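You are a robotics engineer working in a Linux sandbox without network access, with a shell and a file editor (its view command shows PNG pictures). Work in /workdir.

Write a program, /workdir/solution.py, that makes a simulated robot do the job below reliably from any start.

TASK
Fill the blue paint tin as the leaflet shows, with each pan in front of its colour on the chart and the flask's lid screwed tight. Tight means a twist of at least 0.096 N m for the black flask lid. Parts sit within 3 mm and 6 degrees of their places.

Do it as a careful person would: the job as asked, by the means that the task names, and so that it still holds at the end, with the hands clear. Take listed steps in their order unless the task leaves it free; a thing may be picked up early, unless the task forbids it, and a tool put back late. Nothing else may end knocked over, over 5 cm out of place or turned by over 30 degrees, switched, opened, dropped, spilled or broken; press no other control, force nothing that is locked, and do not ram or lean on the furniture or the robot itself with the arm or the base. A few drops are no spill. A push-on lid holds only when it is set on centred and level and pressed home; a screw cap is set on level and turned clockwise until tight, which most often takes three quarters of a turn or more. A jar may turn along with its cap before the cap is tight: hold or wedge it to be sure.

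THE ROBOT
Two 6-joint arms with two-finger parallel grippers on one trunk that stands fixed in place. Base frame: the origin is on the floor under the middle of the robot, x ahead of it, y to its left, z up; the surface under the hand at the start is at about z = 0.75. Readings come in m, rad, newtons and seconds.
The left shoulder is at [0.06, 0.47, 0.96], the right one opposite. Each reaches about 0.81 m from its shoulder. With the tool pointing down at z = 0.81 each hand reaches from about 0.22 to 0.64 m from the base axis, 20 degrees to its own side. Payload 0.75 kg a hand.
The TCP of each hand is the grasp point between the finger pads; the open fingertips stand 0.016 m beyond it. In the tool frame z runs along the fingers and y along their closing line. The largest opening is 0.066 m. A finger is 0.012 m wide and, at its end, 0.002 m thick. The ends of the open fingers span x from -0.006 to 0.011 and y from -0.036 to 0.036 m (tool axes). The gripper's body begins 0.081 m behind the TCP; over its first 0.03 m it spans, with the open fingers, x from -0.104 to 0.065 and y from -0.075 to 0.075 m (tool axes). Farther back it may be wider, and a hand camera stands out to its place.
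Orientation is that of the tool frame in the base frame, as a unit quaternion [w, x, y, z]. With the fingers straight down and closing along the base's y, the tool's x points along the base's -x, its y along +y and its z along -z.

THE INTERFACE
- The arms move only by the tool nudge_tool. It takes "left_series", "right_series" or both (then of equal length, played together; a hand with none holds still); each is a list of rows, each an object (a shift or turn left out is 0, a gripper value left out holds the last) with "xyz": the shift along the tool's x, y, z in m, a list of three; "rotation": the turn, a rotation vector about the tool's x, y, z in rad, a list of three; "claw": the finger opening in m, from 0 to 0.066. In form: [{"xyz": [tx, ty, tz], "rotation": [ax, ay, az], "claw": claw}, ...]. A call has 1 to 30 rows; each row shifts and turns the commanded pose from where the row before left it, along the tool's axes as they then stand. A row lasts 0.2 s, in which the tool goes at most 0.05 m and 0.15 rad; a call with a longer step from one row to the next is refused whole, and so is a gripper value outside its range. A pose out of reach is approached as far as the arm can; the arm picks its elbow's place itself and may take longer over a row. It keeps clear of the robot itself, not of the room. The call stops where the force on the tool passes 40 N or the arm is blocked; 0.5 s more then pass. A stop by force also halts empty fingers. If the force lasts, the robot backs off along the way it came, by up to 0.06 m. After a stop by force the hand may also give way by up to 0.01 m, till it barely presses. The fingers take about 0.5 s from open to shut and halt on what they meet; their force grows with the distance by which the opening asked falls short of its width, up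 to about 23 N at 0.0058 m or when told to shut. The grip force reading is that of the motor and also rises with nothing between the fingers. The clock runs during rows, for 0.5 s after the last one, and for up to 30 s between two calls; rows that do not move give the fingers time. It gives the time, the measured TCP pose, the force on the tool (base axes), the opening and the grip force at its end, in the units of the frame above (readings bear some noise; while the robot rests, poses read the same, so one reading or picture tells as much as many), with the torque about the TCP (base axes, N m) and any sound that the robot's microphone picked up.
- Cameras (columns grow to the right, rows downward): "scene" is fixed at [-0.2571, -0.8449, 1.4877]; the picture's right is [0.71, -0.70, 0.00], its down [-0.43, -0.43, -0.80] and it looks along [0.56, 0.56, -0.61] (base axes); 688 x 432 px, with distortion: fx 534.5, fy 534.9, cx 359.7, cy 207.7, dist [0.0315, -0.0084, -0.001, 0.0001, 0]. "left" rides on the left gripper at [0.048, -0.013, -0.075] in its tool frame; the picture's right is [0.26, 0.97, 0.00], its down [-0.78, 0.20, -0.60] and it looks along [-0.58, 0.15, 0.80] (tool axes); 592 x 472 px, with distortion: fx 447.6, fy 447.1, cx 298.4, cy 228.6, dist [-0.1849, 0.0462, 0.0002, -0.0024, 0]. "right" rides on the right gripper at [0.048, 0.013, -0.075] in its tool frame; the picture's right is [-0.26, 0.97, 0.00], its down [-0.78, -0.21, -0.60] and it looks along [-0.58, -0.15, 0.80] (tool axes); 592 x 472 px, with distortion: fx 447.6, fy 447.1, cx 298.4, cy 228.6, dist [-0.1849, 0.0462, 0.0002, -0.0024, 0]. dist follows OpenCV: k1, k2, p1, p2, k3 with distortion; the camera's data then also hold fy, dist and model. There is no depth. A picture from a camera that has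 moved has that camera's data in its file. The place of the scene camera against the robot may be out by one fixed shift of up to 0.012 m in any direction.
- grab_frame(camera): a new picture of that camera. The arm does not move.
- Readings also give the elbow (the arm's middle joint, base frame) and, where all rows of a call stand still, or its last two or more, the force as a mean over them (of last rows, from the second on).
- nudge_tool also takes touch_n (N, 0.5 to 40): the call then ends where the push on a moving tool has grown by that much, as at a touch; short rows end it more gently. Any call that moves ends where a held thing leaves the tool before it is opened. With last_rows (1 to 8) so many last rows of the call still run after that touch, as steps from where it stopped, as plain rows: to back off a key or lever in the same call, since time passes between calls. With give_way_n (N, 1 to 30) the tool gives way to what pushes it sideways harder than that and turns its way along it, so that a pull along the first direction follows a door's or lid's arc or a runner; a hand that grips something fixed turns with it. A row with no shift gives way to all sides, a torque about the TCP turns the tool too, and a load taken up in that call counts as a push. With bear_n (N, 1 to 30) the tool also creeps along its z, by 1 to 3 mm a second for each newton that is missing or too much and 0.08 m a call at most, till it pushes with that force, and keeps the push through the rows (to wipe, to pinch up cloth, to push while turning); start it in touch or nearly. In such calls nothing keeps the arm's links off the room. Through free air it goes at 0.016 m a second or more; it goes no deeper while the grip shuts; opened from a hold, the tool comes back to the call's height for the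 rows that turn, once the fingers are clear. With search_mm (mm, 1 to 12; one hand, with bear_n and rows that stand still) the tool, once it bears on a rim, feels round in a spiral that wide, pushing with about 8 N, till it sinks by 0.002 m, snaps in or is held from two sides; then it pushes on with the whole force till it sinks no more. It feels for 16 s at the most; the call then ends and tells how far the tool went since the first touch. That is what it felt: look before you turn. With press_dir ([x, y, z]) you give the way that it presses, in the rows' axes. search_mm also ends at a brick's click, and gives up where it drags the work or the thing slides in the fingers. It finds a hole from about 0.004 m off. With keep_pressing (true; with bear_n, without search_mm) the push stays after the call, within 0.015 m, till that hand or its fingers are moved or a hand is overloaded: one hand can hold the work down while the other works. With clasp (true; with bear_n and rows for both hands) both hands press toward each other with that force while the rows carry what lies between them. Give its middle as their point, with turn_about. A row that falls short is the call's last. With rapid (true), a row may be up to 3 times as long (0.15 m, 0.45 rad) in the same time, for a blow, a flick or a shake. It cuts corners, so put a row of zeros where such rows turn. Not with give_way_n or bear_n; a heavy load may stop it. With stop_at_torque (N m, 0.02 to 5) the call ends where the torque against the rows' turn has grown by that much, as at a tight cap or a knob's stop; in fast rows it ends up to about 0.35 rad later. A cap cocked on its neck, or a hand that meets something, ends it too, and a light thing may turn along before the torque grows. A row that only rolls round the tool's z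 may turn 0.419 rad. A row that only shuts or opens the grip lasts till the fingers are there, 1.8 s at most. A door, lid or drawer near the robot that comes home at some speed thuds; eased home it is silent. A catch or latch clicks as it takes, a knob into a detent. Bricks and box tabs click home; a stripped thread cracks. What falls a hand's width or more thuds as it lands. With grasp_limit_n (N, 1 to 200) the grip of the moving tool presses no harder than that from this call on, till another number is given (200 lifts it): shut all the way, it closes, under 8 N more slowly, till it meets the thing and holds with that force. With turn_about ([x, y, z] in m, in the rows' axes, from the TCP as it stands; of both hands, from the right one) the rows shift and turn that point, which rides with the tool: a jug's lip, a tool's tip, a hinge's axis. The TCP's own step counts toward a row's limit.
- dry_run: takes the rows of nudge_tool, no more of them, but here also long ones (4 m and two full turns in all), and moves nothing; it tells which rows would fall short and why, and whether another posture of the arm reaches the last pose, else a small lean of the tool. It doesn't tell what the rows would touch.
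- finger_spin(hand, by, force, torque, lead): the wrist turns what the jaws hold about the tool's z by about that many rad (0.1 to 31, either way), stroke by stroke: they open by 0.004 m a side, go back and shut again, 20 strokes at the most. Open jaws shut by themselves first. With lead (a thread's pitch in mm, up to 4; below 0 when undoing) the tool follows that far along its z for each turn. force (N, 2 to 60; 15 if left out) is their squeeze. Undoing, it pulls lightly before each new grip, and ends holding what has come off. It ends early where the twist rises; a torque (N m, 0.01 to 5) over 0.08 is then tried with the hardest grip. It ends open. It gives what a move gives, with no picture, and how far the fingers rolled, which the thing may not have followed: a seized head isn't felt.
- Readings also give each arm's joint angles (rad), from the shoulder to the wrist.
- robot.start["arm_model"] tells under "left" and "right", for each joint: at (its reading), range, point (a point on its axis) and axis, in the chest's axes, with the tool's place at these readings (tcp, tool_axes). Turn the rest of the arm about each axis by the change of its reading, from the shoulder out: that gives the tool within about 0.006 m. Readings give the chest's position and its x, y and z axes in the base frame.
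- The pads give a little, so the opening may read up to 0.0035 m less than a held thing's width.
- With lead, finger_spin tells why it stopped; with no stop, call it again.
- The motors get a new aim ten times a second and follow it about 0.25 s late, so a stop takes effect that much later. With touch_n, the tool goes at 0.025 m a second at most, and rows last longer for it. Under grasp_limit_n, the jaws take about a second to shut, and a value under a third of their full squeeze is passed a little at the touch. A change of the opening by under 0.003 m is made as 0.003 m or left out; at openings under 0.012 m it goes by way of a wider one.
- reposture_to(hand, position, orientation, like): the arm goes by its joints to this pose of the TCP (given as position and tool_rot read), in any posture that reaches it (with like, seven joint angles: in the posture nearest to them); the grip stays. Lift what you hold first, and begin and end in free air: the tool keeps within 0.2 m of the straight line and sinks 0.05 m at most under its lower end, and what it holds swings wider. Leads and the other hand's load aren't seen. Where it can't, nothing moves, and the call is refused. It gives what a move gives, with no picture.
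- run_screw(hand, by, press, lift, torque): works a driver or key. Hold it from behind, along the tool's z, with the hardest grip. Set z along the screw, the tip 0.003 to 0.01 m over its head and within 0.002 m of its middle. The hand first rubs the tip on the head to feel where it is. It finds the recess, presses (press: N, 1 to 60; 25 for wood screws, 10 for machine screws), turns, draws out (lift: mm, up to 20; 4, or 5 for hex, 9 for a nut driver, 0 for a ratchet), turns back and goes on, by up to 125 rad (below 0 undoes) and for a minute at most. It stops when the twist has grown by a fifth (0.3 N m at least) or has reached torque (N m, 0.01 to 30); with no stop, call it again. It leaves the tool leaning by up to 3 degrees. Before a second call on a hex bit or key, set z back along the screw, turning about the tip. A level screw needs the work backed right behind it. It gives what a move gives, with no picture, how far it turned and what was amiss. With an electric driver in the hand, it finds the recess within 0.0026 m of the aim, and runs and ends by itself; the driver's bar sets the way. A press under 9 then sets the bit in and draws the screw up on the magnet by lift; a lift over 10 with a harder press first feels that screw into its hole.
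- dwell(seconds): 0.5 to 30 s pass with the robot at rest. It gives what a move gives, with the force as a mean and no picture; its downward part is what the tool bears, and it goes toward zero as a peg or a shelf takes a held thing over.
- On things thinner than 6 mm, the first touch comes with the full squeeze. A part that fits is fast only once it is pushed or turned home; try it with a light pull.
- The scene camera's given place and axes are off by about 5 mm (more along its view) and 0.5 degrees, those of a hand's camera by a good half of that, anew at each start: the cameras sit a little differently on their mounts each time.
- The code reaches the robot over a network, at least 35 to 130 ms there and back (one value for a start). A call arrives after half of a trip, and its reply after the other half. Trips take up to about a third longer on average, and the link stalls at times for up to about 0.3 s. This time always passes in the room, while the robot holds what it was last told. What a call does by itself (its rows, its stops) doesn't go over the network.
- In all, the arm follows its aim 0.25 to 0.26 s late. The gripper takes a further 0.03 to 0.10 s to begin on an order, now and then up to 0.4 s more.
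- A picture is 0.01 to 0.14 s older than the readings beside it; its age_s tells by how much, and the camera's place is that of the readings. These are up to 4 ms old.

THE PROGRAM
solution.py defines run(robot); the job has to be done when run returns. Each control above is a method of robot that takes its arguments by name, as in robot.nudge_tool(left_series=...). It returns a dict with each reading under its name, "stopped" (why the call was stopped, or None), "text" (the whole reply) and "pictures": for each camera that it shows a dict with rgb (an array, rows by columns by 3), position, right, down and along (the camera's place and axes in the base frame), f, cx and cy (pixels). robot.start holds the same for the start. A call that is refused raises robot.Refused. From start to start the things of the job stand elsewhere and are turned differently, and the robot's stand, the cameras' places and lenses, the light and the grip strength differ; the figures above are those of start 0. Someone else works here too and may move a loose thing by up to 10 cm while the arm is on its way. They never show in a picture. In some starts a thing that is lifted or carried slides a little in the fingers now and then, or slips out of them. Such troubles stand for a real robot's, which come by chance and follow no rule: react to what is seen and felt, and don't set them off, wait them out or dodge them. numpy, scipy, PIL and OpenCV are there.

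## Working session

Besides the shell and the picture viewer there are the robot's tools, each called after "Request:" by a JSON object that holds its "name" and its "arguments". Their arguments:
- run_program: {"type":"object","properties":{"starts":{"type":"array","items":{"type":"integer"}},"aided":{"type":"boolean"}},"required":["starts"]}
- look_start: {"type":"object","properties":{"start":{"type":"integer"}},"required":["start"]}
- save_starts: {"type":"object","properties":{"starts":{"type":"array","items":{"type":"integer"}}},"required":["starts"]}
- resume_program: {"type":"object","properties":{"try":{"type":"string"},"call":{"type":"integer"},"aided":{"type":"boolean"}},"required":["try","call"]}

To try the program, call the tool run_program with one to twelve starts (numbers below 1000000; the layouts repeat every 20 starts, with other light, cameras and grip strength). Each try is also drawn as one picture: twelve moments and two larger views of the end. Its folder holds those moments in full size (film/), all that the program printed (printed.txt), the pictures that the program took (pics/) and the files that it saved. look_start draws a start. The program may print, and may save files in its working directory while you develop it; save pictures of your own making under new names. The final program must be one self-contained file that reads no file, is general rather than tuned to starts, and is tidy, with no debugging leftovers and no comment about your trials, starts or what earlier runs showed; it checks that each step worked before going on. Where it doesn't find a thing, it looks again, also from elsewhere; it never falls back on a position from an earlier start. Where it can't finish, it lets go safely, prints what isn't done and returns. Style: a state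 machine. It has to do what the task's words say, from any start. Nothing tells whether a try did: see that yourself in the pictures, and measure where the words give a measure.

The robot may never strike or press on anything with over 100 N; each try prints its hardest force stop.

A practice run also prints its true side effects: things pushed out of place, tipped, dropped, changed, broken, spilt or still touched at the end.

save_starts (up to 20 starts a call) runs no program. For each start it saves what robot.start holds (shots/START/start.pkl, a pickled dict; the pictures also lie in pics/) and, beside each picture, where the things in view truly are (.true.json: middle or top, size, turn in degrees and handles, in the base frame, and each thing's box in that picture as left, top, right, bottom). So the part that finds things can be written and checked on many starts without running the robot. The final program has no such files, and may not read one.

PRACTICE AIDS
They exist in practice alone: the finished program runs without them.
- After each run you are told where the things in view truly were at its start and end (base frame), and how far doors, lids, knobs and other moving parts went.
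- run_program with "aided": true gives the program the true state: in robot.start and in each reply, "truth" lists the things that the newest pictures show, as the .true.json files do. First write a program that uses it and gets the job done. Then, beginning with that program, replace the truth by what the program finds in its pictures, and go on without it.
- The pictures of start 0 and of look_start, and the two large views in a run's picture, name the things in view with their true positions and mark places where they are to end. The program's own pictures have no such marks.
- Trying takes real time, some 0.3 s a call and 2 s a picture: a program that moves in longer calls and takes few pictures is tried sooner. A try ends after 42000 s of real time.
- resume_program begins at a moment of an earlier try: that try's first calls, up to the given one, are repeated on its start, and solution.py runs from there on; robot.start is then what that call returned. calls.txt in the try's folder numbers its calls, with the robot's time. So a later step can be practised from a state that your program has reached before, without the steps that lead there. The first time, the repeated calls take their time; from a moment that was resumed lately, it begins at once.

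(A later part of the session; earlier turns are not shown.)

Request:
{"name": "run_program", "arguments": {"starts": [83,84,85,87,88,89,90,91,92,93,94,95]}}

```text
start 83: the program ran to its end; ended at 602 s after 355 calls; force stops 0; side effects: none; picture: runs/056_start83/film.png
truly, at the start (base frame, m): yellow paint pan middle [0.246, -0.222, 0.762], turned 172.0 degrees; orange paint pan middle [0.293, 0.165, 0.762], turned -97.0 degrees; red paint pan middle [0.293, -0.165, 0.762], turned -87.0 degrees; purple paint pan middle [0.233, 0.225, 0.762], turned -90.0 degrees; blue paint pan middle [0.233, -0.165, 0.762], turned -94.0 degrees; teal paint pan middle [0.293, 0.225, 0.762], turned -82.0 degrees; green paint pan middle [0.233, 0.165, 0.762], turned -92.0 degrees; brown paint pan middle [0.293, -0.225, 0.762], turned -84.0 degrees; red travel brush middle [0.367, 0.208, 0.77], turned -33.0 degrees; square water flask middle [0.367, -0.175, 0.774], turned -90.0 degrees; black flask lid middle [0.377, -0.247, 0.763], turned -177.0 degrees; paint tin lid middle [0.356, 0.0, 0.762], turned to 180.0 degrees (shut 0.0, open 180.0); blue paint tin middle [0.252, 0.0, 0.769], turned -90.0 degrees; paint parts board middle [0.305, 0.0, 0.761], turned -90.0 degrees; paint rag middle [0.533, 0.072, 0.759], its own corners [[0.612, 0.128, 0.754], [0.626, 0.044, 0.753], [0.474, -0.023, 0.753], [0.449, 0.141, 0.754]], 80% lying open; eraser middle [0.5, -0.275, 0.756], turned -65.0 degrees
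truly, at the end (base frame, m): yellow paint pan middle [0.266, 0.1, 0.779], turned -89.0 degrees; orange paint pan middle [0.266, 0.077, 0.779], turned -89.0 degrees; red paint pan middle [0.266, 0.054, 0.779], turned -89.0 degrees; purple paint pan middle [0.267, 0.032, 0.779], turned 91.0 degrees; blue paint pan middle [0.267, 0.009, 0.779], turned -89.0 degrees; teal paint pan middle [0.267, -0.013, 0.779], turned -89.0 degrees; green paint pan middle [0.268, -0.036, 0.779], turned -89.0 degrees; brown paint pan middle [0.268, -0.059, 0.779], turned -89.0 degrees; red travel brush middle [0.226, 0.028, 0.78], turned -178.0 degrees; square water flask middle [0.254, -0.093, 0.778], turned 0.0 degrees; black flask lid middle [0.254, -0.093, 0.794], turned 153.0 degrees; paint tin leaflet middle [0.332, -0.578, 0.883], turned -97.0 degrees; eraser middle [0.5, -0.275, 0.756], turned -65.0 degrees
truly, parts that move: paint tin lid turns from 0 (shut) to 180 (open) degrees: 180 at the start, 180 to 180 on the way, 180 at the end
Trouble: the brush does not sit in its place

start 84: the program ran to its end; ended at 693 s after 380 calls; force stops 0; side effects: none; picture: runs/056_start84/film.png
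truly, at the start (base frame, m): yellow paint pan middle [0.418, -0.126, 0.762], turned -2.0 degrees; orange paint pan middle [0.493, 0.265, 0.762], turned -97.0 degrees; red paint pan middle [0.493, -0.065, 0.762], turned -87.0 degrees; purple paint pan middle [0.416, 0.34, 0.762], turned 86.0 degrees; blue paint pan middle [0.433, -0.065, 0.762], turned -94.0 degrees; teal paint pan middle [0.48, 0.337, 0.762], turned -147.0 degrees; green paint pan middle [0.433, 0.265, 0.762], turned -92.0 degrees; brown paint pan middle [0.493, -0.125, 0.762], turned -84.0 degrees; red travel brush middle [0.567, 0.308, 0.77], turned -31.0 degrees; square water flask middle [0.567, -0.075, 0.774], turned -90.0 degrees; black flask lid middle [0.553, -0.156, 0.763], turned 125.0 degrees; blue paint tin middle [0.452, 0.1, 0.769], turned -90.0 degrees; paint parts board middle [0.505, 0.1, 0.761], turned -90.0 degrees; paint tin lid middle [0.556, 0.1, 0.762], turned to 180.0 degrees (shut 0.0, open 180.0); paint tin leaflet middle [0.55, -0.456, 0.883], turned -95.0 degrees; eraser middle [0.7, -0.175, 0.756], turned -65.0 degrees
truly, at the end (base frame, m): yellow paint pan middle [0.465, 0.202, 0.779], turned 90.0 degrees; orange paint pan middle [0.465, 0.18, 0.779], turned 90.0 degrees; red paint pan middle [0.465, 0.157, 0.779], turned -90.0 degrees; purple paint pan middle [0.465, 0.134, 0.779], turned 90.0 degrees; blue paint pan middle [0.465, 0.112, 0.779], turned -90.0 degrees; teal paint pan middle [0.465, 0.09, 0.779], turned -90.0 degrees; green paint pan middle [0.465, 0.067, 0.779], turned 90.0 degrees; brown paint pan middle [0.466, 0.044, 0.779], turned -90.0 degrees; red travel brush middle [0.425, 0.132, 0.78], turned -179.0 degrees; square water flask middle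 [0.45, 0.009, 0.778], turned -1.0 degrees; black flask lid middle [0.45, 0.009, 0.794], turned -161.0 degrees; paint tin leaflet middle [0.55, -0.456, 0.883], turned -95.0 degrees
truly, parts that move: paint tin lid turns from 0 (shut) to 180 (open) degrees: 180 at the start, 180 to 180 on the way, 180 at the end

start 85: the program ran to its end; ended at 660 s after 378 calls; force stops 0; side effects: none; picture: runs/056_start85/film.png
truly, at the start (base frame, m): yellow paint pan middle [0.414, -0.124, 0.762], turned 0.0 degrees; orange paint pan middle [0.493, 0.265, 0.762], turned -97.0 degrees; red paint pan middle [0.493, -0.065, 0.762], turned -87.0 degrees; purple paint pan middle [0.433, 0.325, 0.762], turned -90.0 degrees; blue paint pan middle [0.433, -0.065, 0.762], turned -94.0 degrees; teal paint pan middle [0.493, 0.325, 0.762], turned -82.0 degrees; green paint pan middle [0.42, 0.279, 0.762], turned -136.0 degrees; brown paint pan middle [0.493, -0.125, 0.762], turned -84.0 degrees; red travel brush middle [0.567, 0.308, 0.77], turned -31.0 degrees; square water flask middle [0.554, -0.063, 0.774], turned 89.0 degrees; black flask lid middle [0.567, -0.145, 0.763], turned -90.0 degrees; blue paint tin middle [0.452, 0.1, 0.769], turned -90.0 degrees; paint parts board middle [0.505, 0.1, 0.761], turned -90.0 degrees; paint tin lid middle [0.556, 0.1, 0.762], turned to 180.0 degrees (shut 0.0, open 180.0); eraser middle [0.7, -0.175, 0.756], turned -65.0 degrees
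truly, at the end (base frame, m): yellow paint pan middle [0.465, 0.203, 0.779], turned 90.0 degrees; orange paint pan middle [0.464, 0.18, 0.779], turned 89.0 degrees; red paint pan middle [0.464, 0.158, 0.779], turned -90.0 degrees; purple paint pan middle [0.464, 0.135, 0.779], turned -91.0 degrees; blue paint pan middle [0.464, 0.113, 0.779], turned -91.0 degrees; teal paint pan middle [0.464, 0.09, 0.779], turned -91.0 degrees; green paint pan middle [0.463, 0.067, 0.779], turned 90.0 degrees; brown paint pan middle [0.463, 0.045, 0.779], turned -91.0 degrees; red travel brush middle [0.424, 0.133, 0.78], turned -179.0 degrees; square water flask middle [0.448, 0.01, 0.778], turned 179.0 degrees; black flask lid middle [0.448, 0.01, 0.794], turned -16.0 degrees; paint tin leaflet middle [0.526, -0.477, 0.883], turned -95.0 degrees
truly, parts that move: paint tin lid turns from 0 (shut) to 180 (open) degrees: 180 at the start, 180 to 180 on the way, 180 at the end

start 87: the program ran to its end; ended at 541 s after 317 calls; force stops 0; side effects: none; picture: runs/056_start87/film.png
truly, at the start (base frame, m): yellow paint pan middle [0.336, -0.141, 0.762], turned 139.0 degrees; orange paint pan middle [0.393, 0.265, 0.762], turned -97.0 degrees; red paint pan middle [0.393, -0.065, 0.762], turned -87.0 degrees; purple paint pan middle [0.333, 0.325, 0.762], turned -90.0 degrees; blue paint pan middle [0.333, -0.065, 0.762], turned -94.0 degrees; teal paint pan middle [0.393, 0.325, 0.762], turned -82.0 degrees; green paint pan middle [0.325, 0.257, 0.762], turned -43.0 degrees; brown paint pan middle [0.393, -0.125, 0.762], turned -84.0 degrees; red travel brush middle [0.467, 0.308, 0.77], turned -33.0 degrees; square water flask middle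 [0.467, -0.075, 0.774], turned -90.0 degrees; black flask lid middle [0.478, -0.132, 0.763], turned -12.0 degrees; blue paint tin middle [0.352, 0.1, 0.769], turned -90.0 degrees; paint parts board middle [0.405, 0.1, 0.761], turned -90.0 degrees; paint tin lid middle [0.456, 0.1, 0.762], turned to 180.0 degrees (shut 0.0, open 180.0); eraser middle [0.6, -0.175, 0.756], turned -65.0 degrees; watercolour block middle [0.64, -0.015, 0.754], turned -90.0 degrees
truly, at the end (base frame, m): yellow paint pan middle [0.366, 0.203, 0.779], turned 90.0 degrees; orange paint pan middle [0.366, 0.18, 0.779], turned 90.0 degrees; red paint pan middle [0.366, 0.157, 0.779], turned -90.0 degrees; purple paint pan middle [0.366, 0.135, 0.779], turned -90.0 degrees; blue paint pan middle [0.366, 0.112, 0.779], turned -90.0 degrees; teal paint pan middle [0.366, 0.09, 0.779], turned -90.0 degrees; green paint pan middle [0.366, 0.067, 0.779], turned -90.0 degrees; brown paint pan middle [0.366, 0.045, 0.779], turned -90.0 degrees; red travel brush middle [0.326, 0.132, 0.78], turned -179.0 degrees; square water flask middle [0.351, 0.01, 0.778], turned -1.0 degrees; black flask lid middle [0.351, 0.01, 0.794], turned -43.0 degrees; paint tin leaflet middle [0.435, -0.487, 0.883], turned -86.0 degrees
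truly, parts that move: paint tin lid turns from 0 (shut) to 180 (open) degrees: 180 at the start, 180 to 180 on the way, 180 at the end

start 88: the program ran to its end; ended at 667 s after 381 calls; force stops 0; side effects: none; picture: runs/056_start88/film.png
truly, at the start (base frame, m): yellow paint pan middle [0.233, -0.175, 0.762], turned -85.0 degrees; orange paint pan middle [0.299, 0.206, 0.762], turned 120.0 degrees; red paint pan middle [0.31, -0.106, 0.762], turned -86.0 degrees; purple paint pan middle [0.233, 0.275, 0.762], turned -90.0 degrees; blue paint pan middle [0.233, -0.115, 0.762], turned -94.0 degrees; teal paint pan middle [0.293, 0.275, 0.762], turned -82.0 degrees; green paint pan middle [0.233, 0.215, 0.762], turned -92.0 degrees; brown paint pan middle [0.293, -0.175, 0.762], turned -84.0 degrees; red travel brush middle [0.367, 0.258, 0.77], turned -34.0 degrees; square water flask middle [0.367, -0.125, 0.774], turned -90.0 degrees; black flask lid middle [0.381, -0.183, 0.763], turned -62.0 degrees; blue paint tin middle [0.252, 0.05, 0.769], turned -90.0 degrees; paint parts board middle [0.305, 0.05, 0.761], turned -90.0 degrees; paint tin lid middle [0.356, 0.05, 0.762], turned to 180.0 degrees (shut 0.0, open 180.0); eraser middle [0.5, -0.225, 0.756], turned -65.0 degrees; watercolour block middle [0.54, -0.065, 0.754], turned -90.0 degrees
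truly, at the end (base frame, m): yellow paint pan middle [0.266, 0.15, 0.779], turned -90.0 degrees; orange paint pan middle [0.266, 0.128, 0.779], turned 90.0 degrees; red paint pan middle [0.266, 0.105, 0.779], turned -90.0 degrees; purple paint pan middle [0.266, 0.082, 0.779], turned 90.0 degrees; blue paint pan middle [0.266, 0.06, 0.779], turned 90.0 degrees; teal paint pan middle [0.266, 0.037, 0.779], turned -90.0 degrees; green paint pan middle [0.266, 0.015, 0.779], turned 90.0 degrees; brown paint pan middle [0.266, -0.008, 0.779], turned -90.0 degrees; red travel brush middle [0.226, 0.079, 0.78], turned -179.0 degrees; square water flask middle [0.251, -0.043, 0.778], turned -1.0 degrees; black flask lid middle [0.251, -0.043, 0.794], turned -93.0 degrees; paint tin leaflet middle [0.364, -0.519, 0.883], turned -96.0 degrees
truly, parts that move: paint tin lid turns from 0 (shut) to 180 (open) degrees: 180 at the start, 180 to 180 on the way, 180 at the end
Trouble: the flask is not where it was

start 89: the program ran to its end; ended at 517 s after 298 calls; force stops 0; side effects: none; picture: runs/056_start89/film.png
truly, at the start (base frame, m): yellow paint pan middle [0.283, -0.125, 0.762], turned -85.0 degrees; orange paint pan middle [0.353, 0.27, 0.762], turned -32.0 degrees; red paint pan middle [0.343, -0.065, 0.762], turned -87.0 degrees; purple paint pan middle [0.283, 0.325, 0.762], turned -90.0 degrees; blue paint pan middle [0.283, -0.065, 0.762], turned -94.0 degrees; teal paint pan middle [0.343, 0.325, 0.762], turned -82.0 degrees; green paint pan middle [0.283, 0.265, 0.762], turned -92.0 degrees; brown paint pan middle [0.352, -0.144, 0.762], turned -150.0 degrees; red travel brush middle [0.417, 0.308, 0.77], turned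 -33.0 degrees; square water flask middle [0.417, -0.075, 0.774], turned -90.0 degrees; black flask lid middle [0.417, -0.145, 0.763], turned -90.0 degrees; blue paint tin middle [0.302, 0.1, 0.769], turned -90.0 degrees; eraser middle [0.55, -0.175, 0.756], turned -65.0 degrees; paint tin lid middle [0.406, 0.1, 0.762], turned to 180.0 degrees (shut 0.0, open 180.0); paint parts board middle [0.355, 0.1, 0.761], turned -90.0 degrees; watercolour block middle [0.59, -0.015, 0.754], turned -90.0 degrees
truly, at the end (base frame, m): yellow paint pan middle [0.317, 0.202, 0.779], turned -90.0 degrees; orange paint pan middle [0.316, 0.179, 0.779], turned -91.0 degrees; red paint pan middle [0.317, 0.157, 0.779], turned -90.0 degrees; purple paint pan middle [0.317, 0.135, 0.779], turned -90.0 degrees; blue paint pan middle [0.317, 0.112, 0.779], turned -90.0 degrees; teal paint pan middle [0.317, 0.089, 0.779], turned -90.0 degrees; green paint pan middle [0.317, 0.067, 0.779], turned -90.0 degrees; brown paint pan middle [0.317, 0.044, 0.779], turned -90.0 degrees; red travel brush middle [0.277, 0.133, 0.78], turned -179.0 degrees; square water flask middle [0.302, 0.009, 0.778], turned -1.0 degrees; black flask lid middle [0.302, 0.009, 0.794], turned -121.0 degrees; paint tin leaflet middle [0.395, -0.456, 0.883], turned -81.0 degrees
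truly, parts that move: paint tin lid turns from 0 (shut) to 180 (open) degrees: 180 at the start, 180 to 180 on the way, 180 at the end

start 90: the program ran to its end; ended at 592 s after 336 calls; force stops 0; side effects: none; picture: runs/056_start90/film.png
truly, at the start (base frame, m): yellow paint pan middle [0.333, -0.225, 0.762], turned -85.0 degrees; orange paint pan middle [0.393, 0.165, 0.762], turned -97.0 degrees; red paint pan middle [0.393, -0.165, 0.762], turned -87.0 degrees; purple paint pan middle [0.317, 0.242, 0.762], turned 149.0 degrees; blue paint pan middle [0.319, -0.154, 0.762], turned -167.0 degrees; teal paint pan middle [0.393, 0.225, 0.762], turned -82.0 degrees; green paint pan middle [0.333, 0.165, 0.762], turned -92.0 degrees; brown paint pan middle [0.38, -0.221, 0.762], turned -68.0 degrees; red travel brush middle [0.467, 0.208, 0.77], turned -31.0 degrees; square water flask middle [0.453, -0.177, 0.774], turned 28.0 degrees; black flask lid middle [0.467, -0.245, 0.763], turned -90.0 degrees; blue paint tin middle [0.352, 0.0, 0.769], turned -90.0 degrees; paint parts board middle [0.405, 0.0, 0.761], turned -90.0 degrees; paint tin lid middle [0.456, 0.0, 0.762], turned to 180.0 degrees (shut 0.0, open 180.0); eraser middle [0.6, -0.275, 0.756], turned -65.0 degrees; paint rag middle [0.633, 0.072, 0.759], its own corners [[0.712, 0.128, 0.754], [0.726, 0.044, 0.753], [0.574, -0.023, 0.753], [0.549, 0.141, 0.754]], 80% lying open
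truly, at the end (base frame, m): yellow paint pan middle [0.366, 0.099, 0.779], turned 91.0 degrees; orange paint pan middle [0.366, 0.077, 0.779], turned 91.0 degrees; red paint pan middle [0.366, 0.054, 0.779], turned -89.0 degrees; purple paint pan middle [0.367, 0.032, 0.779], turned 91.0 degrees; blue paint pan middle [0.367, 0.009, 0.779], turned -90.0 degrees; teal paint pan middle [0.368, -0.014, 0.779], turned -89.0 degrees; green paint pan middle [0.367, -0.036, 0.779], turned -89.0 degrees; brown paint pan middle [0.368, -0.059, 0.779], turned -89.0 degrees; red travel brush middle [0.327, 0.028, 0.78], turned -178.0 degrees; square water flask middle [0.353, -0.094, 0.778], turned 180.0 degrees; black flask lid middle [0.353, -0.094, 0.794], turned -121.0 degrees; paint tin leaflet middle [0.466, -0.564, 0.883], turned -92.0 degrees
truly, parts that move: paint tin lid turns from 0 (shut) to 180 (open) degrees: 180 at the start, 180 to 180 on the way, 180 at the end

start 91: the program ran to its end; ended at 618 s after 361 calls; force stops 0; side effects: none; picture: runs/056_start91/film.png
truly, at the start (base frame, m): yellow paint pan middle [0.233, -0.075, 0.762], turned -85.0 degrees; orange paint pan middle [0.293, 0.315, 0.762], turned -97.0 degrees; red paint pan middle [0.293, -0.015, 0.762], turned -87.0 degrees; purple paint pan middle [0.233, 0.375, 0.762], turned -90.0 degrees; blue paint pan middle [0.233, -0.015, 0.762], turned -94.0 degrees; teal paint pan middle [0.293, 0.375, 0.762], turned -82.0 degrees; green paint pan middle [0.233, 0.315, 0.762], turned -92.0 degrees; brown paint pan middle [0.275, -0.061, 0.762], turned 164.0 degrees; red travel brush middle [0.367, 0.358, 0.77], turned -32.0 degrees; square water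 flask middle [0.367, -0.025, 0.774], turned -90.0 degrees; black flask lid middle [0.364, -0.082, 0.763], turned -104.0 degrees; paint tin lid middle [0.356, 0.15, 0.762], turned to 180.0 degrees (shut 0.0, open 180.0); paint parts board middle [0.305, 0.15, 0.761], turned -90.0 degrees; blue paint tin middle [0.252, 0.15, 0.769], turned -90.0 degrees; paint rag middle [0.533, 0.222, 0.759], its own corners [[0.612, 0.278, 0.754], [0.626, 0.194, 0.753], [0.474, 0.127, 0.753], [0.449, 0.291, 0.754]], 80% lying open; eraser middle [0.5, -0.125, 0.756], turned -65.0 degrees
truly, at the end (base frame, m): yellow paint pan middle [0.266, 0.251, 0.779], turned -91.0 degrees; orange paint pan middle [0.266, 0.228, 0.779], turned 90.0 degrees; red paint pan middle [0.267, 0.206, 0.779], turned -90.0 degrees; purple paint pan middle [0.266, 0.183, 0.779], turned -90.0 degrees; blue paint pan middle [0.266, 0.16, 0.779], turned 90.0 degrees; teal paint pan middle [0.266, 0.138, 0.779], turned -90.0 degrees; green paint pan middle [0.266, 0.115, 0.779], turned -90.0 degrees; brown paint pan middle [0.266, 0.092, 0.779], turned 90.0 degrees; red travel brush middle [0.226, 0.181, 0.78], turned -179.0 degrees; square water flask middle [0.251, 0.058, 0.778], turned -1.0 degrees; black flask lid middle [0.251, 0.058, 0.794], turned -135.0 degrees; paint tin leaflet middle [0.344, -0.419, 0.883], turned -82.0 degrees; blue paint tin middle [0.251, 0.15, 0.769], turned -90.0 degrees; paint tin lid middle [0.355, 0.15, 0.762], turned to 180.0 degrees (shut 0.0, open 180.0); paint parts board middle [0.305, 0.15, 0.761], turned -90.0 degrees; creature sketch middle [0.584, -0.473, 0.835], its own corners [[0.501, -0.354, 0.797], [0.501, -0.592, 0.796], [0.667, -0.592, 0.874], [0.667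, -0.354, 0.874]], 93% lying open
truly, parts that move: paint tin lid turns from 0 (shut) to 180 (open) degrees: 180 at the start, 180 to 180 on the way, 180 at the end
Trouble: the brown pan is not where it was

start 92: the program ran to its end; ended at 590 s after 349 calls; force stops 0; side effects: none; picture: runs/056_start92/film.png
truly, at the start (base frame, m): yellow paint pan middle [0.333, -0.225, 0.762], turned -85.0 degrees; orange paint pan middle [0.393, 0.165, 0.762], turned -97.0 degrees; red paint pan middle [0.393, -0.165, 0.762], turned -87.0 degrees; purple paint pan middle [0.333, 0.225, 0.762], turned -90.0 degrees; blue paint pan middle [0.333, -0.165, 0.762], turned -94.0 degrees; teal paint pan middle [0.393, 0.225, 0.762], turned -82.0 degrees; green paint pan middle [0.333, 0.165, 0.762], turned -92.0 degrees; brown paint pan middle [0.393, -0.225, 0.762], turned -84.0 degrees; red travel brush middle [0.467, 0.208, 0.77], turned -33.0 degrees; square water flask middle [0.467, -0.175, 0.774], turned -90.0 degrees; black flask lid middle [0.467, -0.245, 0.763], turned -90.0 degrees; blue paint tin middle [0.352, 0.0, 0.769], turned -90.0 degrees; paint parts board middle [0.405, 0.0, 0.761], turned -90.0 degrees; eraser middle [0.6, -0.275, 0.756], turned -65.0 degrees; paint tin leaflet middle [0.4, -0.575, 0.883], turned -92.0 degrees; paint tin lid middle [0.456, 0.0, 0.762], turned to 180.0 degrees (shut 0.0, open 180.0)
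truly, at the end (base frame, m): yellow paint pan middle [0.367, 0.1, 0.779], turned 90.0 degrees; orange paint pan middle [0.367, 0.077, 0.779], turned 90.0 degrees; red paint pan middle [0.367, 0.055, 0.779], turned -90.0 degrees; purple paint pan middle [0.368, 0.032, 0.779], turned -90.0 degrees; blue paint pan middle [0.368, 0.009, 0.779], turned -90.0 degrees; teal paint pan middle [0.368, -0.013, 0.779], turned -90.0 degrees; green paint pan middle [0.368, -0.036, 0.779], turned -90.0 degrees; brown paint pan middle [0.368, -0.059, 0.779], turned -89.0 degrees; red travel brush middle [0.327, 0.03, 0.78], turned -178.0 degrees; square water flask middle [0.353, -0.093, 0.778], turned -90.0 degrees; black flask lid middle [0.353, -0.093, 0.794], turned -121.0 degrees; paint tin leaflet middle [0.4, -0.575, 0.883], turned -92.0 degrees
truly, parts that move: paint tin lid turns from 0 (shut) to 180 (open) degrees: 180 at the start, 180 to 180 on the way, 180 at the end
Trouble: the brush does not sit in its place

start 93: the program ran to its end; ended at 552 s after 314 calls; force stops 0; side effects: none; picture: runs/056_start93/film.png
truly, at the start (base frame, m): yellow paint pan middle [0.283, -0.175, 0.762], turned -85.0 degrees; orange paint pan middle [0.343, 0.215, 0.762], turned -97.0 degrees; red paint pan middle [0.343, -0.115, 0.762], turned -87.0 degrees; purple paint pan middle [0.283, 0.275, 0.762], turned -90.0 degrees; blue paint pan middle [0.283, -0.115, 0.762], turned -94.0 degrees; teal paint pan middle [0.361, 0.293, 0.762], turned -126.0 degrees; green paint pan middle [0.283, 0.215, 0.762], turned -92.0 degrees; brown paint pan middle [0.343, -0.175, 0.762], turned -84.0 degrees; red travel brush middle [0.417, 0.258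, 0.77], turned -33.0 degrees; square water flask middle [0.417, -0.125, 0.774], turned -90.0 degrees; black flask lid middle [0.417, -0.195, 0.763], turned -90.0 degrees; eraser middle [0.55, -0.225, 0.756], turned -65.0 degrees; blue paint tin middle [0.302, 0.05, 0.769], turned -90.0 degrees; paint tin lid middle [0.406, 0.05, 0.762], turned to 180.0 degrees (shut 0.0, open 180.0); paint parts board middle [0.355, 0.05, 0.761], turned -90.0 degrees; watercolour block middle [0.59, -0.065, 0.754], turned -90.0 degrees
truly, at the end (base frame, m): yellow paint pan middle [0.317, 0.151, 0.779], turned 90.0 degrees; orange paint pan middle [0.317, 0.128, 0.779], turned 91.0 degrees; red paint pan middle [0.316, 0.106, 0.779], turned -90.0 degrees; purple paint pan middle [0.317, 0.083, 0.779], turned -90.0 degrees; blue paint pan middle [0.317, 0.061, 0.779], turned -90.0 degrees; teal paint pan middle [0.317, 0.038, 0.779], turned -90.0 degrees; green paint pan middle [0.317, 0.016, 0.779], turned -90.0 degrees; brown paint pan middle [0.317, -0.007, 0.779], turned -90.0 degrees; red travel brush middle [0.277, 0.08, 0.78], turned -179.0 degrees; square water flask middle [0.302, -0.042, 0.778], turned -1.0 degrees; black flask lid middle [0.302, -0.042, 0.794], turned -121.0 degrees; paint tin leaflet middle [0.409, -0.529, 0.883], turned -86.0 degrees
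truly, parts that move: paint tin lid turns from 0 (shut) to 180 (open) degrees: 180 at the start, 180 to 180 on the way, 180 at the end

start 94: the program ran to its end; ended at 637 s after 360 calls; force stops 0; side effects: none; picture: runs/056_start94/film.png
truly, at the start (base frame, m): yellow paint pan middle [0.233, -0.125, 0.762], turned -85.0 degrees; orange paint pan middle [0.293, 0.265, 0.762], turned -97.0 degrees; red paint pan middle [0.281, -0.076, 0.762], turned -49.0 degrees; purple paint pan middle [0.233, 0.325, 0.762], turned -90.0 degrees; blue paint pan middle [0.233, -0.065, 0.762], turned -94.0 degrees; teal paint pan middle [0.293, 0.325, 0.762], turned -82.0 degrees; green paint pan middle [0.233, 0.265, 0.762], turned -92.0 degrees; brown paint pan middle [0.297, -0.132, 0.762], turned 166.0 degrees; red travel brush middle [0.367, 0.308, 0.77], turned -33.0 degrees; square water flask middle [0.367, -0.075, 0.774], turned -90.0 degrees; black flask lid middle [0.367, -0.127, 0.763], turned -21.0 degrees; eraser middle [0.5, -0.175, 0.756], turned -65.0 degrees; paint tin lid middle [0.356, 0.1, 0.762], turned to 180.0 degrees (shut 0.0, open 180.0); paint rag middle [0.533, 0.172, 0.759], its own corners [[0.612, 0.228, 0.754], [0.626, 0.144, 0.753], [0.474, 0.077, 0.753], [0.449, 0.241, 0.754]], 80% lying open; ruler middle [0.62, 0.375, 0.751], turned -2.0 degrees; paint parts board middle [0.305, 0.1, 0.761], turned -90.0 degrees
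truly, at the end (base frame, m): yellow paint pan middle [0.267, 0.202, 0.779], turned -90.0 degrees; orange paint pan middle [0.266, 0.18, 0.779], turned 90.0 degrees; red paint pan middle [0.267, 0.157, 0.779], turned -90.0 degrees; purple paint pan middle [0.267, 0.135, 0.779], turned 90.0 degrees; blue paint pan middle [0.267, 0.112, 0.779], turned 90.0 degrees; teal paint pan middle [0.267, 0.09, 0.779], turned -90.0 degrees; green paint pan middle [0.267, 0.067, 0.779], turned -90.0 degrees; brown paint pan middle [0.267, 0.044, 0.779], turned 90.0 degrees; red travel brush middle [0.227, 0.131, 0.78], turned -179.0 degrees; square water flask middle [0.251, 0.009, 0.778], turned -91.0 degrees; black flask lid middle [0.251, 0.009, 0.794], turned -52.0 degrees; paint tin leaflet middle [0.379, -0.472, 0.883], turned -90.0 degrees
truly, parts that move: paint tin lid turns from 0 (shut) to 180 (open) degrees: 180 at the start, 180 to 180 on the way, 180 at the end

start 95: the program ran to its end; ended at 606 s after 376 calls; force stops 0; side effects: none; picture: runs/056_start95/film.png
truly, at the start (base frame, m): yellow paint pan middle [0.233, -0.125, 0.762], turned -85.0 degrees; orange paint pan middle [0.293, 0.265, 0.762], turned -97.0 degrees; red paint pan middle [0.299, -0.059, 0.762], turned 138.0 degrees; purple paint pan middle [0.233, 0.325, 0.762], turned -90.0 degrees; blue paint pan middle [0.246, -0.049, 0.762], turned 102.0 degrees; teal paint pan middle [0.293, 0.325, 0.762], turned -82.0 degrees; green paint pan middle [0.233, 0.265, 0.762], turned -92.0 degrees; brown paint pan middle [0.293, -0.125, 0.762], turned -84.0 degrees; red travel brush middle [0.367, 0.308, 0.77], turned -34.0 degrees; square water flask middle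 [0.367, -0.075, 0.774], turned -90.0 degrees; black flask lid middle [0.367, -0.145, 0.763], turned -90.0 degrees; paint tin lid middle [0.356, 0.1, 0.762], turned to 180.0 degrees (shut 0.0, open 180.0); paint parts board middle [0.305, 0.1, 0.761], turned -90.0 degrees; blue paint tin middle [0.252, 0.1, 0.769], turned -90.0 degrees; paint rag middle [0.533, 0.172, 0.759], its own corners [[0.612, 0.228, 0.754], [0.626, 0.144, 0.753], [0.474, 0.077, 0.753], [0.449, 0.241, 0.754]], 80% lying open; eraser middle [0.5, -0.175, 0.756], turned -65.0 degrees
truly, at the end (base frame, m): yellow paint pan middle [0.267, 0.201, 0.779], turned -90.0 degrees; orange paint pan middle [0.268, 0.178, 0.779], turned 90.0 degrees; red paint pan middle [0.267, 0.156, 0.779], turned 90.0 degrees; purple paint pan middle [0.267, 0.133, 0.779], turned -90.0 degrees; blue paint pan middle [0.267, 0.11, 0.779], turned 90.0 degrees; teal paint pan middle [0.268, 0.088, 0.779], turned -90.0 degrees; green paint pan middle [0.268, 0.065, 0.779], turned -90.0 degrees; brown paint pan middle [0.268, 0.043, 0.779], turned -90.0 degrees; red travel brush middle [0.228, 0.131, 0.78], turned -179.0 degrees; square water flask middle [0.253, 0.008, 0.778], turned -1.0 degrees; black flask lid middle [0.253, 0.008, 0.794], turned -113.0 degrees; paint tin leaflet middle [0.332, -0.451, 0.883], turned -94.0 degrees
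truly, parts that move: paint tin lid turns from 0 (shut) to 180 (open) degrees: 180 at the start, 180 to 180 on the way, 180 at the end
```

```bash
cd /workdir && cat t37_plain.txt; grep -n -B32 -A40 "^Trouble" runs/054_start133/trace.txt | cut -c1-160; cat runs/056_start83/printed.txt; cat sheet.py
```

```text
src plain [(('flask', 'find', 'none'), 2), (('flask', 'find', 'ok'), 66), (('flask', 'fit', 'ok'), 184), (('flask lid', 'find', 'WRONG'), 3), (('flask lid', 'find', 'none'), 3), (('flask lid', 'find', 'ok'), 50), (('flask lid', 'fit', 'ok'), 158)] 1233
    [('62', 5, 'flask lid', 'none'), ('64', 73, 'flask', 'none'), ('171', 6, 'flask lid', 'none'), ('225', 75, 'flask', 'none'), ('225', 5, 'flask lid', 'WRONG'), ('225', 8, 'flask lid', 'WRONG'), ('225', 10, 'flask lid', 'WRONG'), ('254', 5, 'flask lid', 'none')]
271-     fit blue pan 1.0 [15.1  9.3 16.8  0.   0.1 -0. ]
272-     fit teal pan 1.0 [ 15.2 -12.8  16.5   0.1   0.2  -0.1]
273-     fit green pan 1.0 [ 15.2 -35.9  16.6   0.2   0.1  -0.2]
274-     fit brown pan 1.0 [ 15.4 -58.6  16.4   0.4   0.2   0.1]
275-PLAN brush left cost 0.0 tilt 0 final
276-PICK brush
277-   look 55 left True [-0.4 -0.8 -0.5 -1.5  1.7  4.8] t 343.2
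278-     fit brush 1.0 [117.8 208.9  16.3   0.4   0.   -0.3]
279-     fit brush 1.0 [117.9 208.   14.6   0.   -0.   -0.4]
280-     seen []
281-     move 10 [ 0.3 -1.2  0.1 -2.6 -0.6  1.3] q3 1.79
282-   look 56 left True [-0.1  0.   0.  -1.4 -0.2 -0.5] t 345.4
283-     fit brush 1.0 [117.9 208.6  15.7   0.8  -0.   -0.3]
284-     fit brush 1.0 [118.1 208.2  14.6   0.   -0.   -0.4]
285-     move 10 [-0.1 -0.8 -0.1 -3.2 -0.7  0.3] q3 1.80
286-     gap 7.8 held [-0.   0.4 -0.   0.2  0.   0. ]
287-CARRY brush
288-   look 57 left True [ 0.1 -0.2 -0.3 -0.3  0.3  0.9] t 352.8
289-     fit brush 1.0 [-27.3  33.7  46.1   0.6   0.4   0.3]
290-     fit brush 1.0 [-27.4  33.6  46.3   0.9   0.4   0.4]
291-     move 10 [ 0.8 -1.   1.  -0.9 -3.3  1.8] q3 1.63
292-LAY_IN brush
293-     move 8 [ 0.4 -0.9  1.3 -4.1 -1.6 -0.4] q3 1.64
294-     move 8 [-0.3  0.4 -0.1 -1.7 -0.6 -0.5] q3 1.64
295-   look 58 left True [-0.1  0.1 -0.1  0.4 -0.   0.6] t 357.3
296-     fit brush 1.0 [-25.4  30.5  32.4  -0.   -0.    0. ]
297-     fit brush 1.0 [-25.5  30.3  32.7   0.4  -0.    0.1]
298-     move 2 [ 0.4 -1.9  1.2 -4.4 -2.  -2. ] q3 1.64
299-RELEASE brush
300-   look 59 left True [-0.2  0.2 -0.2  0.2  0.3  2.1] t 364.0
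301-     fit brush 1.0 [-24.7  27.5  24.4   0.3  -0.    0. ]
302-     fit brush 1.0 [-24.7  27.7  24.5   0.   -0.   -0. ]
303:Trouble: the brush does not sit in its place
304-RECOVER brush
305-PLAN brush left cost 0.8 tilt 10 final
306-PICK brush
307-   look 60 left True [ 0.  -0.1 -0.1 -0.3  0.5  0.9] t 365.9
308-     fit brush 1.0 [-24.6  26.8  23.7   0.6  -0.   -0. ]
309-     fit brush 1.0 [-24.7  27.8  24.5   0.   -0.   -0.1]
310-     seen []
311-     move 10 [-0.1 -1.5  0.9 -5.9  0.6 -4.7] q3 1.78
312-   look 61 left True [-0.2 -0.1  0.1 -0.3 -0.4 -1. ] t 368.3
313-     fit brush 1.0 [-24.6  27.   24.5   0.9   0.    0.1]
314-     fit brush 1.0 [-24.7  27.9  24.5   0.    0.   -0.1]
315-     move 10 [-0.4  0.1  0.6 -0.4 -1.3  1.6] q3 1.79
316-     gap 7.8 held [ 0.  -0.2 -0.4  0.   0.  -0. ]
317-CARRY brush
318-   look 62 left True [ 0.  0. -0. -0.  0. -0.] t 373.9
319-     fit brush 0.9 [-24.3  30.1  48.4  -0.1  -0.2  -0. ]
320-     fit brush 1.0 [-24.4  29.1  48.9   1.3  -0.2   0. ]
321-LAY_IN brush
322-     move 8 [ 1.  -0.6  0.2  0.8 -2.4 -3.2] q3 1.81
323-     move 8 [ 0.9  0.2 -0.1  4.4 -0.6  3.6] q3 1.81
324-   look 63 left True [ 0.  -0.1  0.2 -0.6 -0.7 -0. ] t 377.4
325-     fit brush 1.0 [-24.1  30.   32.7   0.2  -0.1   0.2]
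326-     fit brush 1.0 [-24.1  30.1  32.9   0.4  -0.1   0.2]
327-     move 2 [-0.1 -0.1  2.2 -0.3  1.6  8. ] q3 1.82
328-RELEASE brush
329-   look 64 left True [-0.   0.1 -0.1  0.3 -0.  -1. ] t 384.3
330-     fit brush 1.0 [-24.8  29.2  23.7   0.3   0.    0.3]
331-     fit brush 1.0 [-24.9  30.2  24.5   0.    0.    0.3]
332-PLAN flask right cost 0.0 tilt 0 final
333-PICK flask
334-   look 65 right True [-0.3  0.2 -0.1  0.9 -0.1 -1.9] t 397.7
335-     fit flask 0.98 [ 115.5 -174.5    0.4    0.1   -0.1   -0.4]
336-     seen []
337-     move 10 [ 1.4 -0.1  1.6  0.7 -3.5  2.9] q3 1.40
338-   look 66 right True [-0.   0.  -0.  -0.   0.2 -0.3] t 399.8
339-     fit flask 0.91 [ 115.9 -174.5    0.4    0.1   -0.7   -1. ]
340-     move 10 [-0.4 -0.9 -0.1 -3.6  2.1 -6.9] q3 1.40
341-     gap 35.0 held [ 0.   0.7  0.1  0.1 -0.   0. ]
342-CARRY flask
343-   look 67 right True [ 0.1  0.   0.2  1.2 -0.1  1.5] t 406.4
Trouble: the brush does not sit in its place
import sys, glob, cv2, numpy as np
d, a, b = sys.argv[1], int(sys.argv[2]), int(sys.argv[3])
fs = sorted(glob.glob(f'{d}/pics/*.png'))[a:b]
tiles=[]
for f in fs:
    im=cv2.resize(cv2.imread(f),(296,236)); cv2.putText(im,f.split("/")[-1][:-4],(5,16),0,0.5,(0,255,255),1); tiles.append(im)
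while len(tiles)%6: tiles.append(np.zeros_like(tiles[0]))
cv2.imwrite(sys.argv[4],np.vstack([np.hstack(tiles[i:i+6]) for i in range(0,len(tiles),6)]))
```

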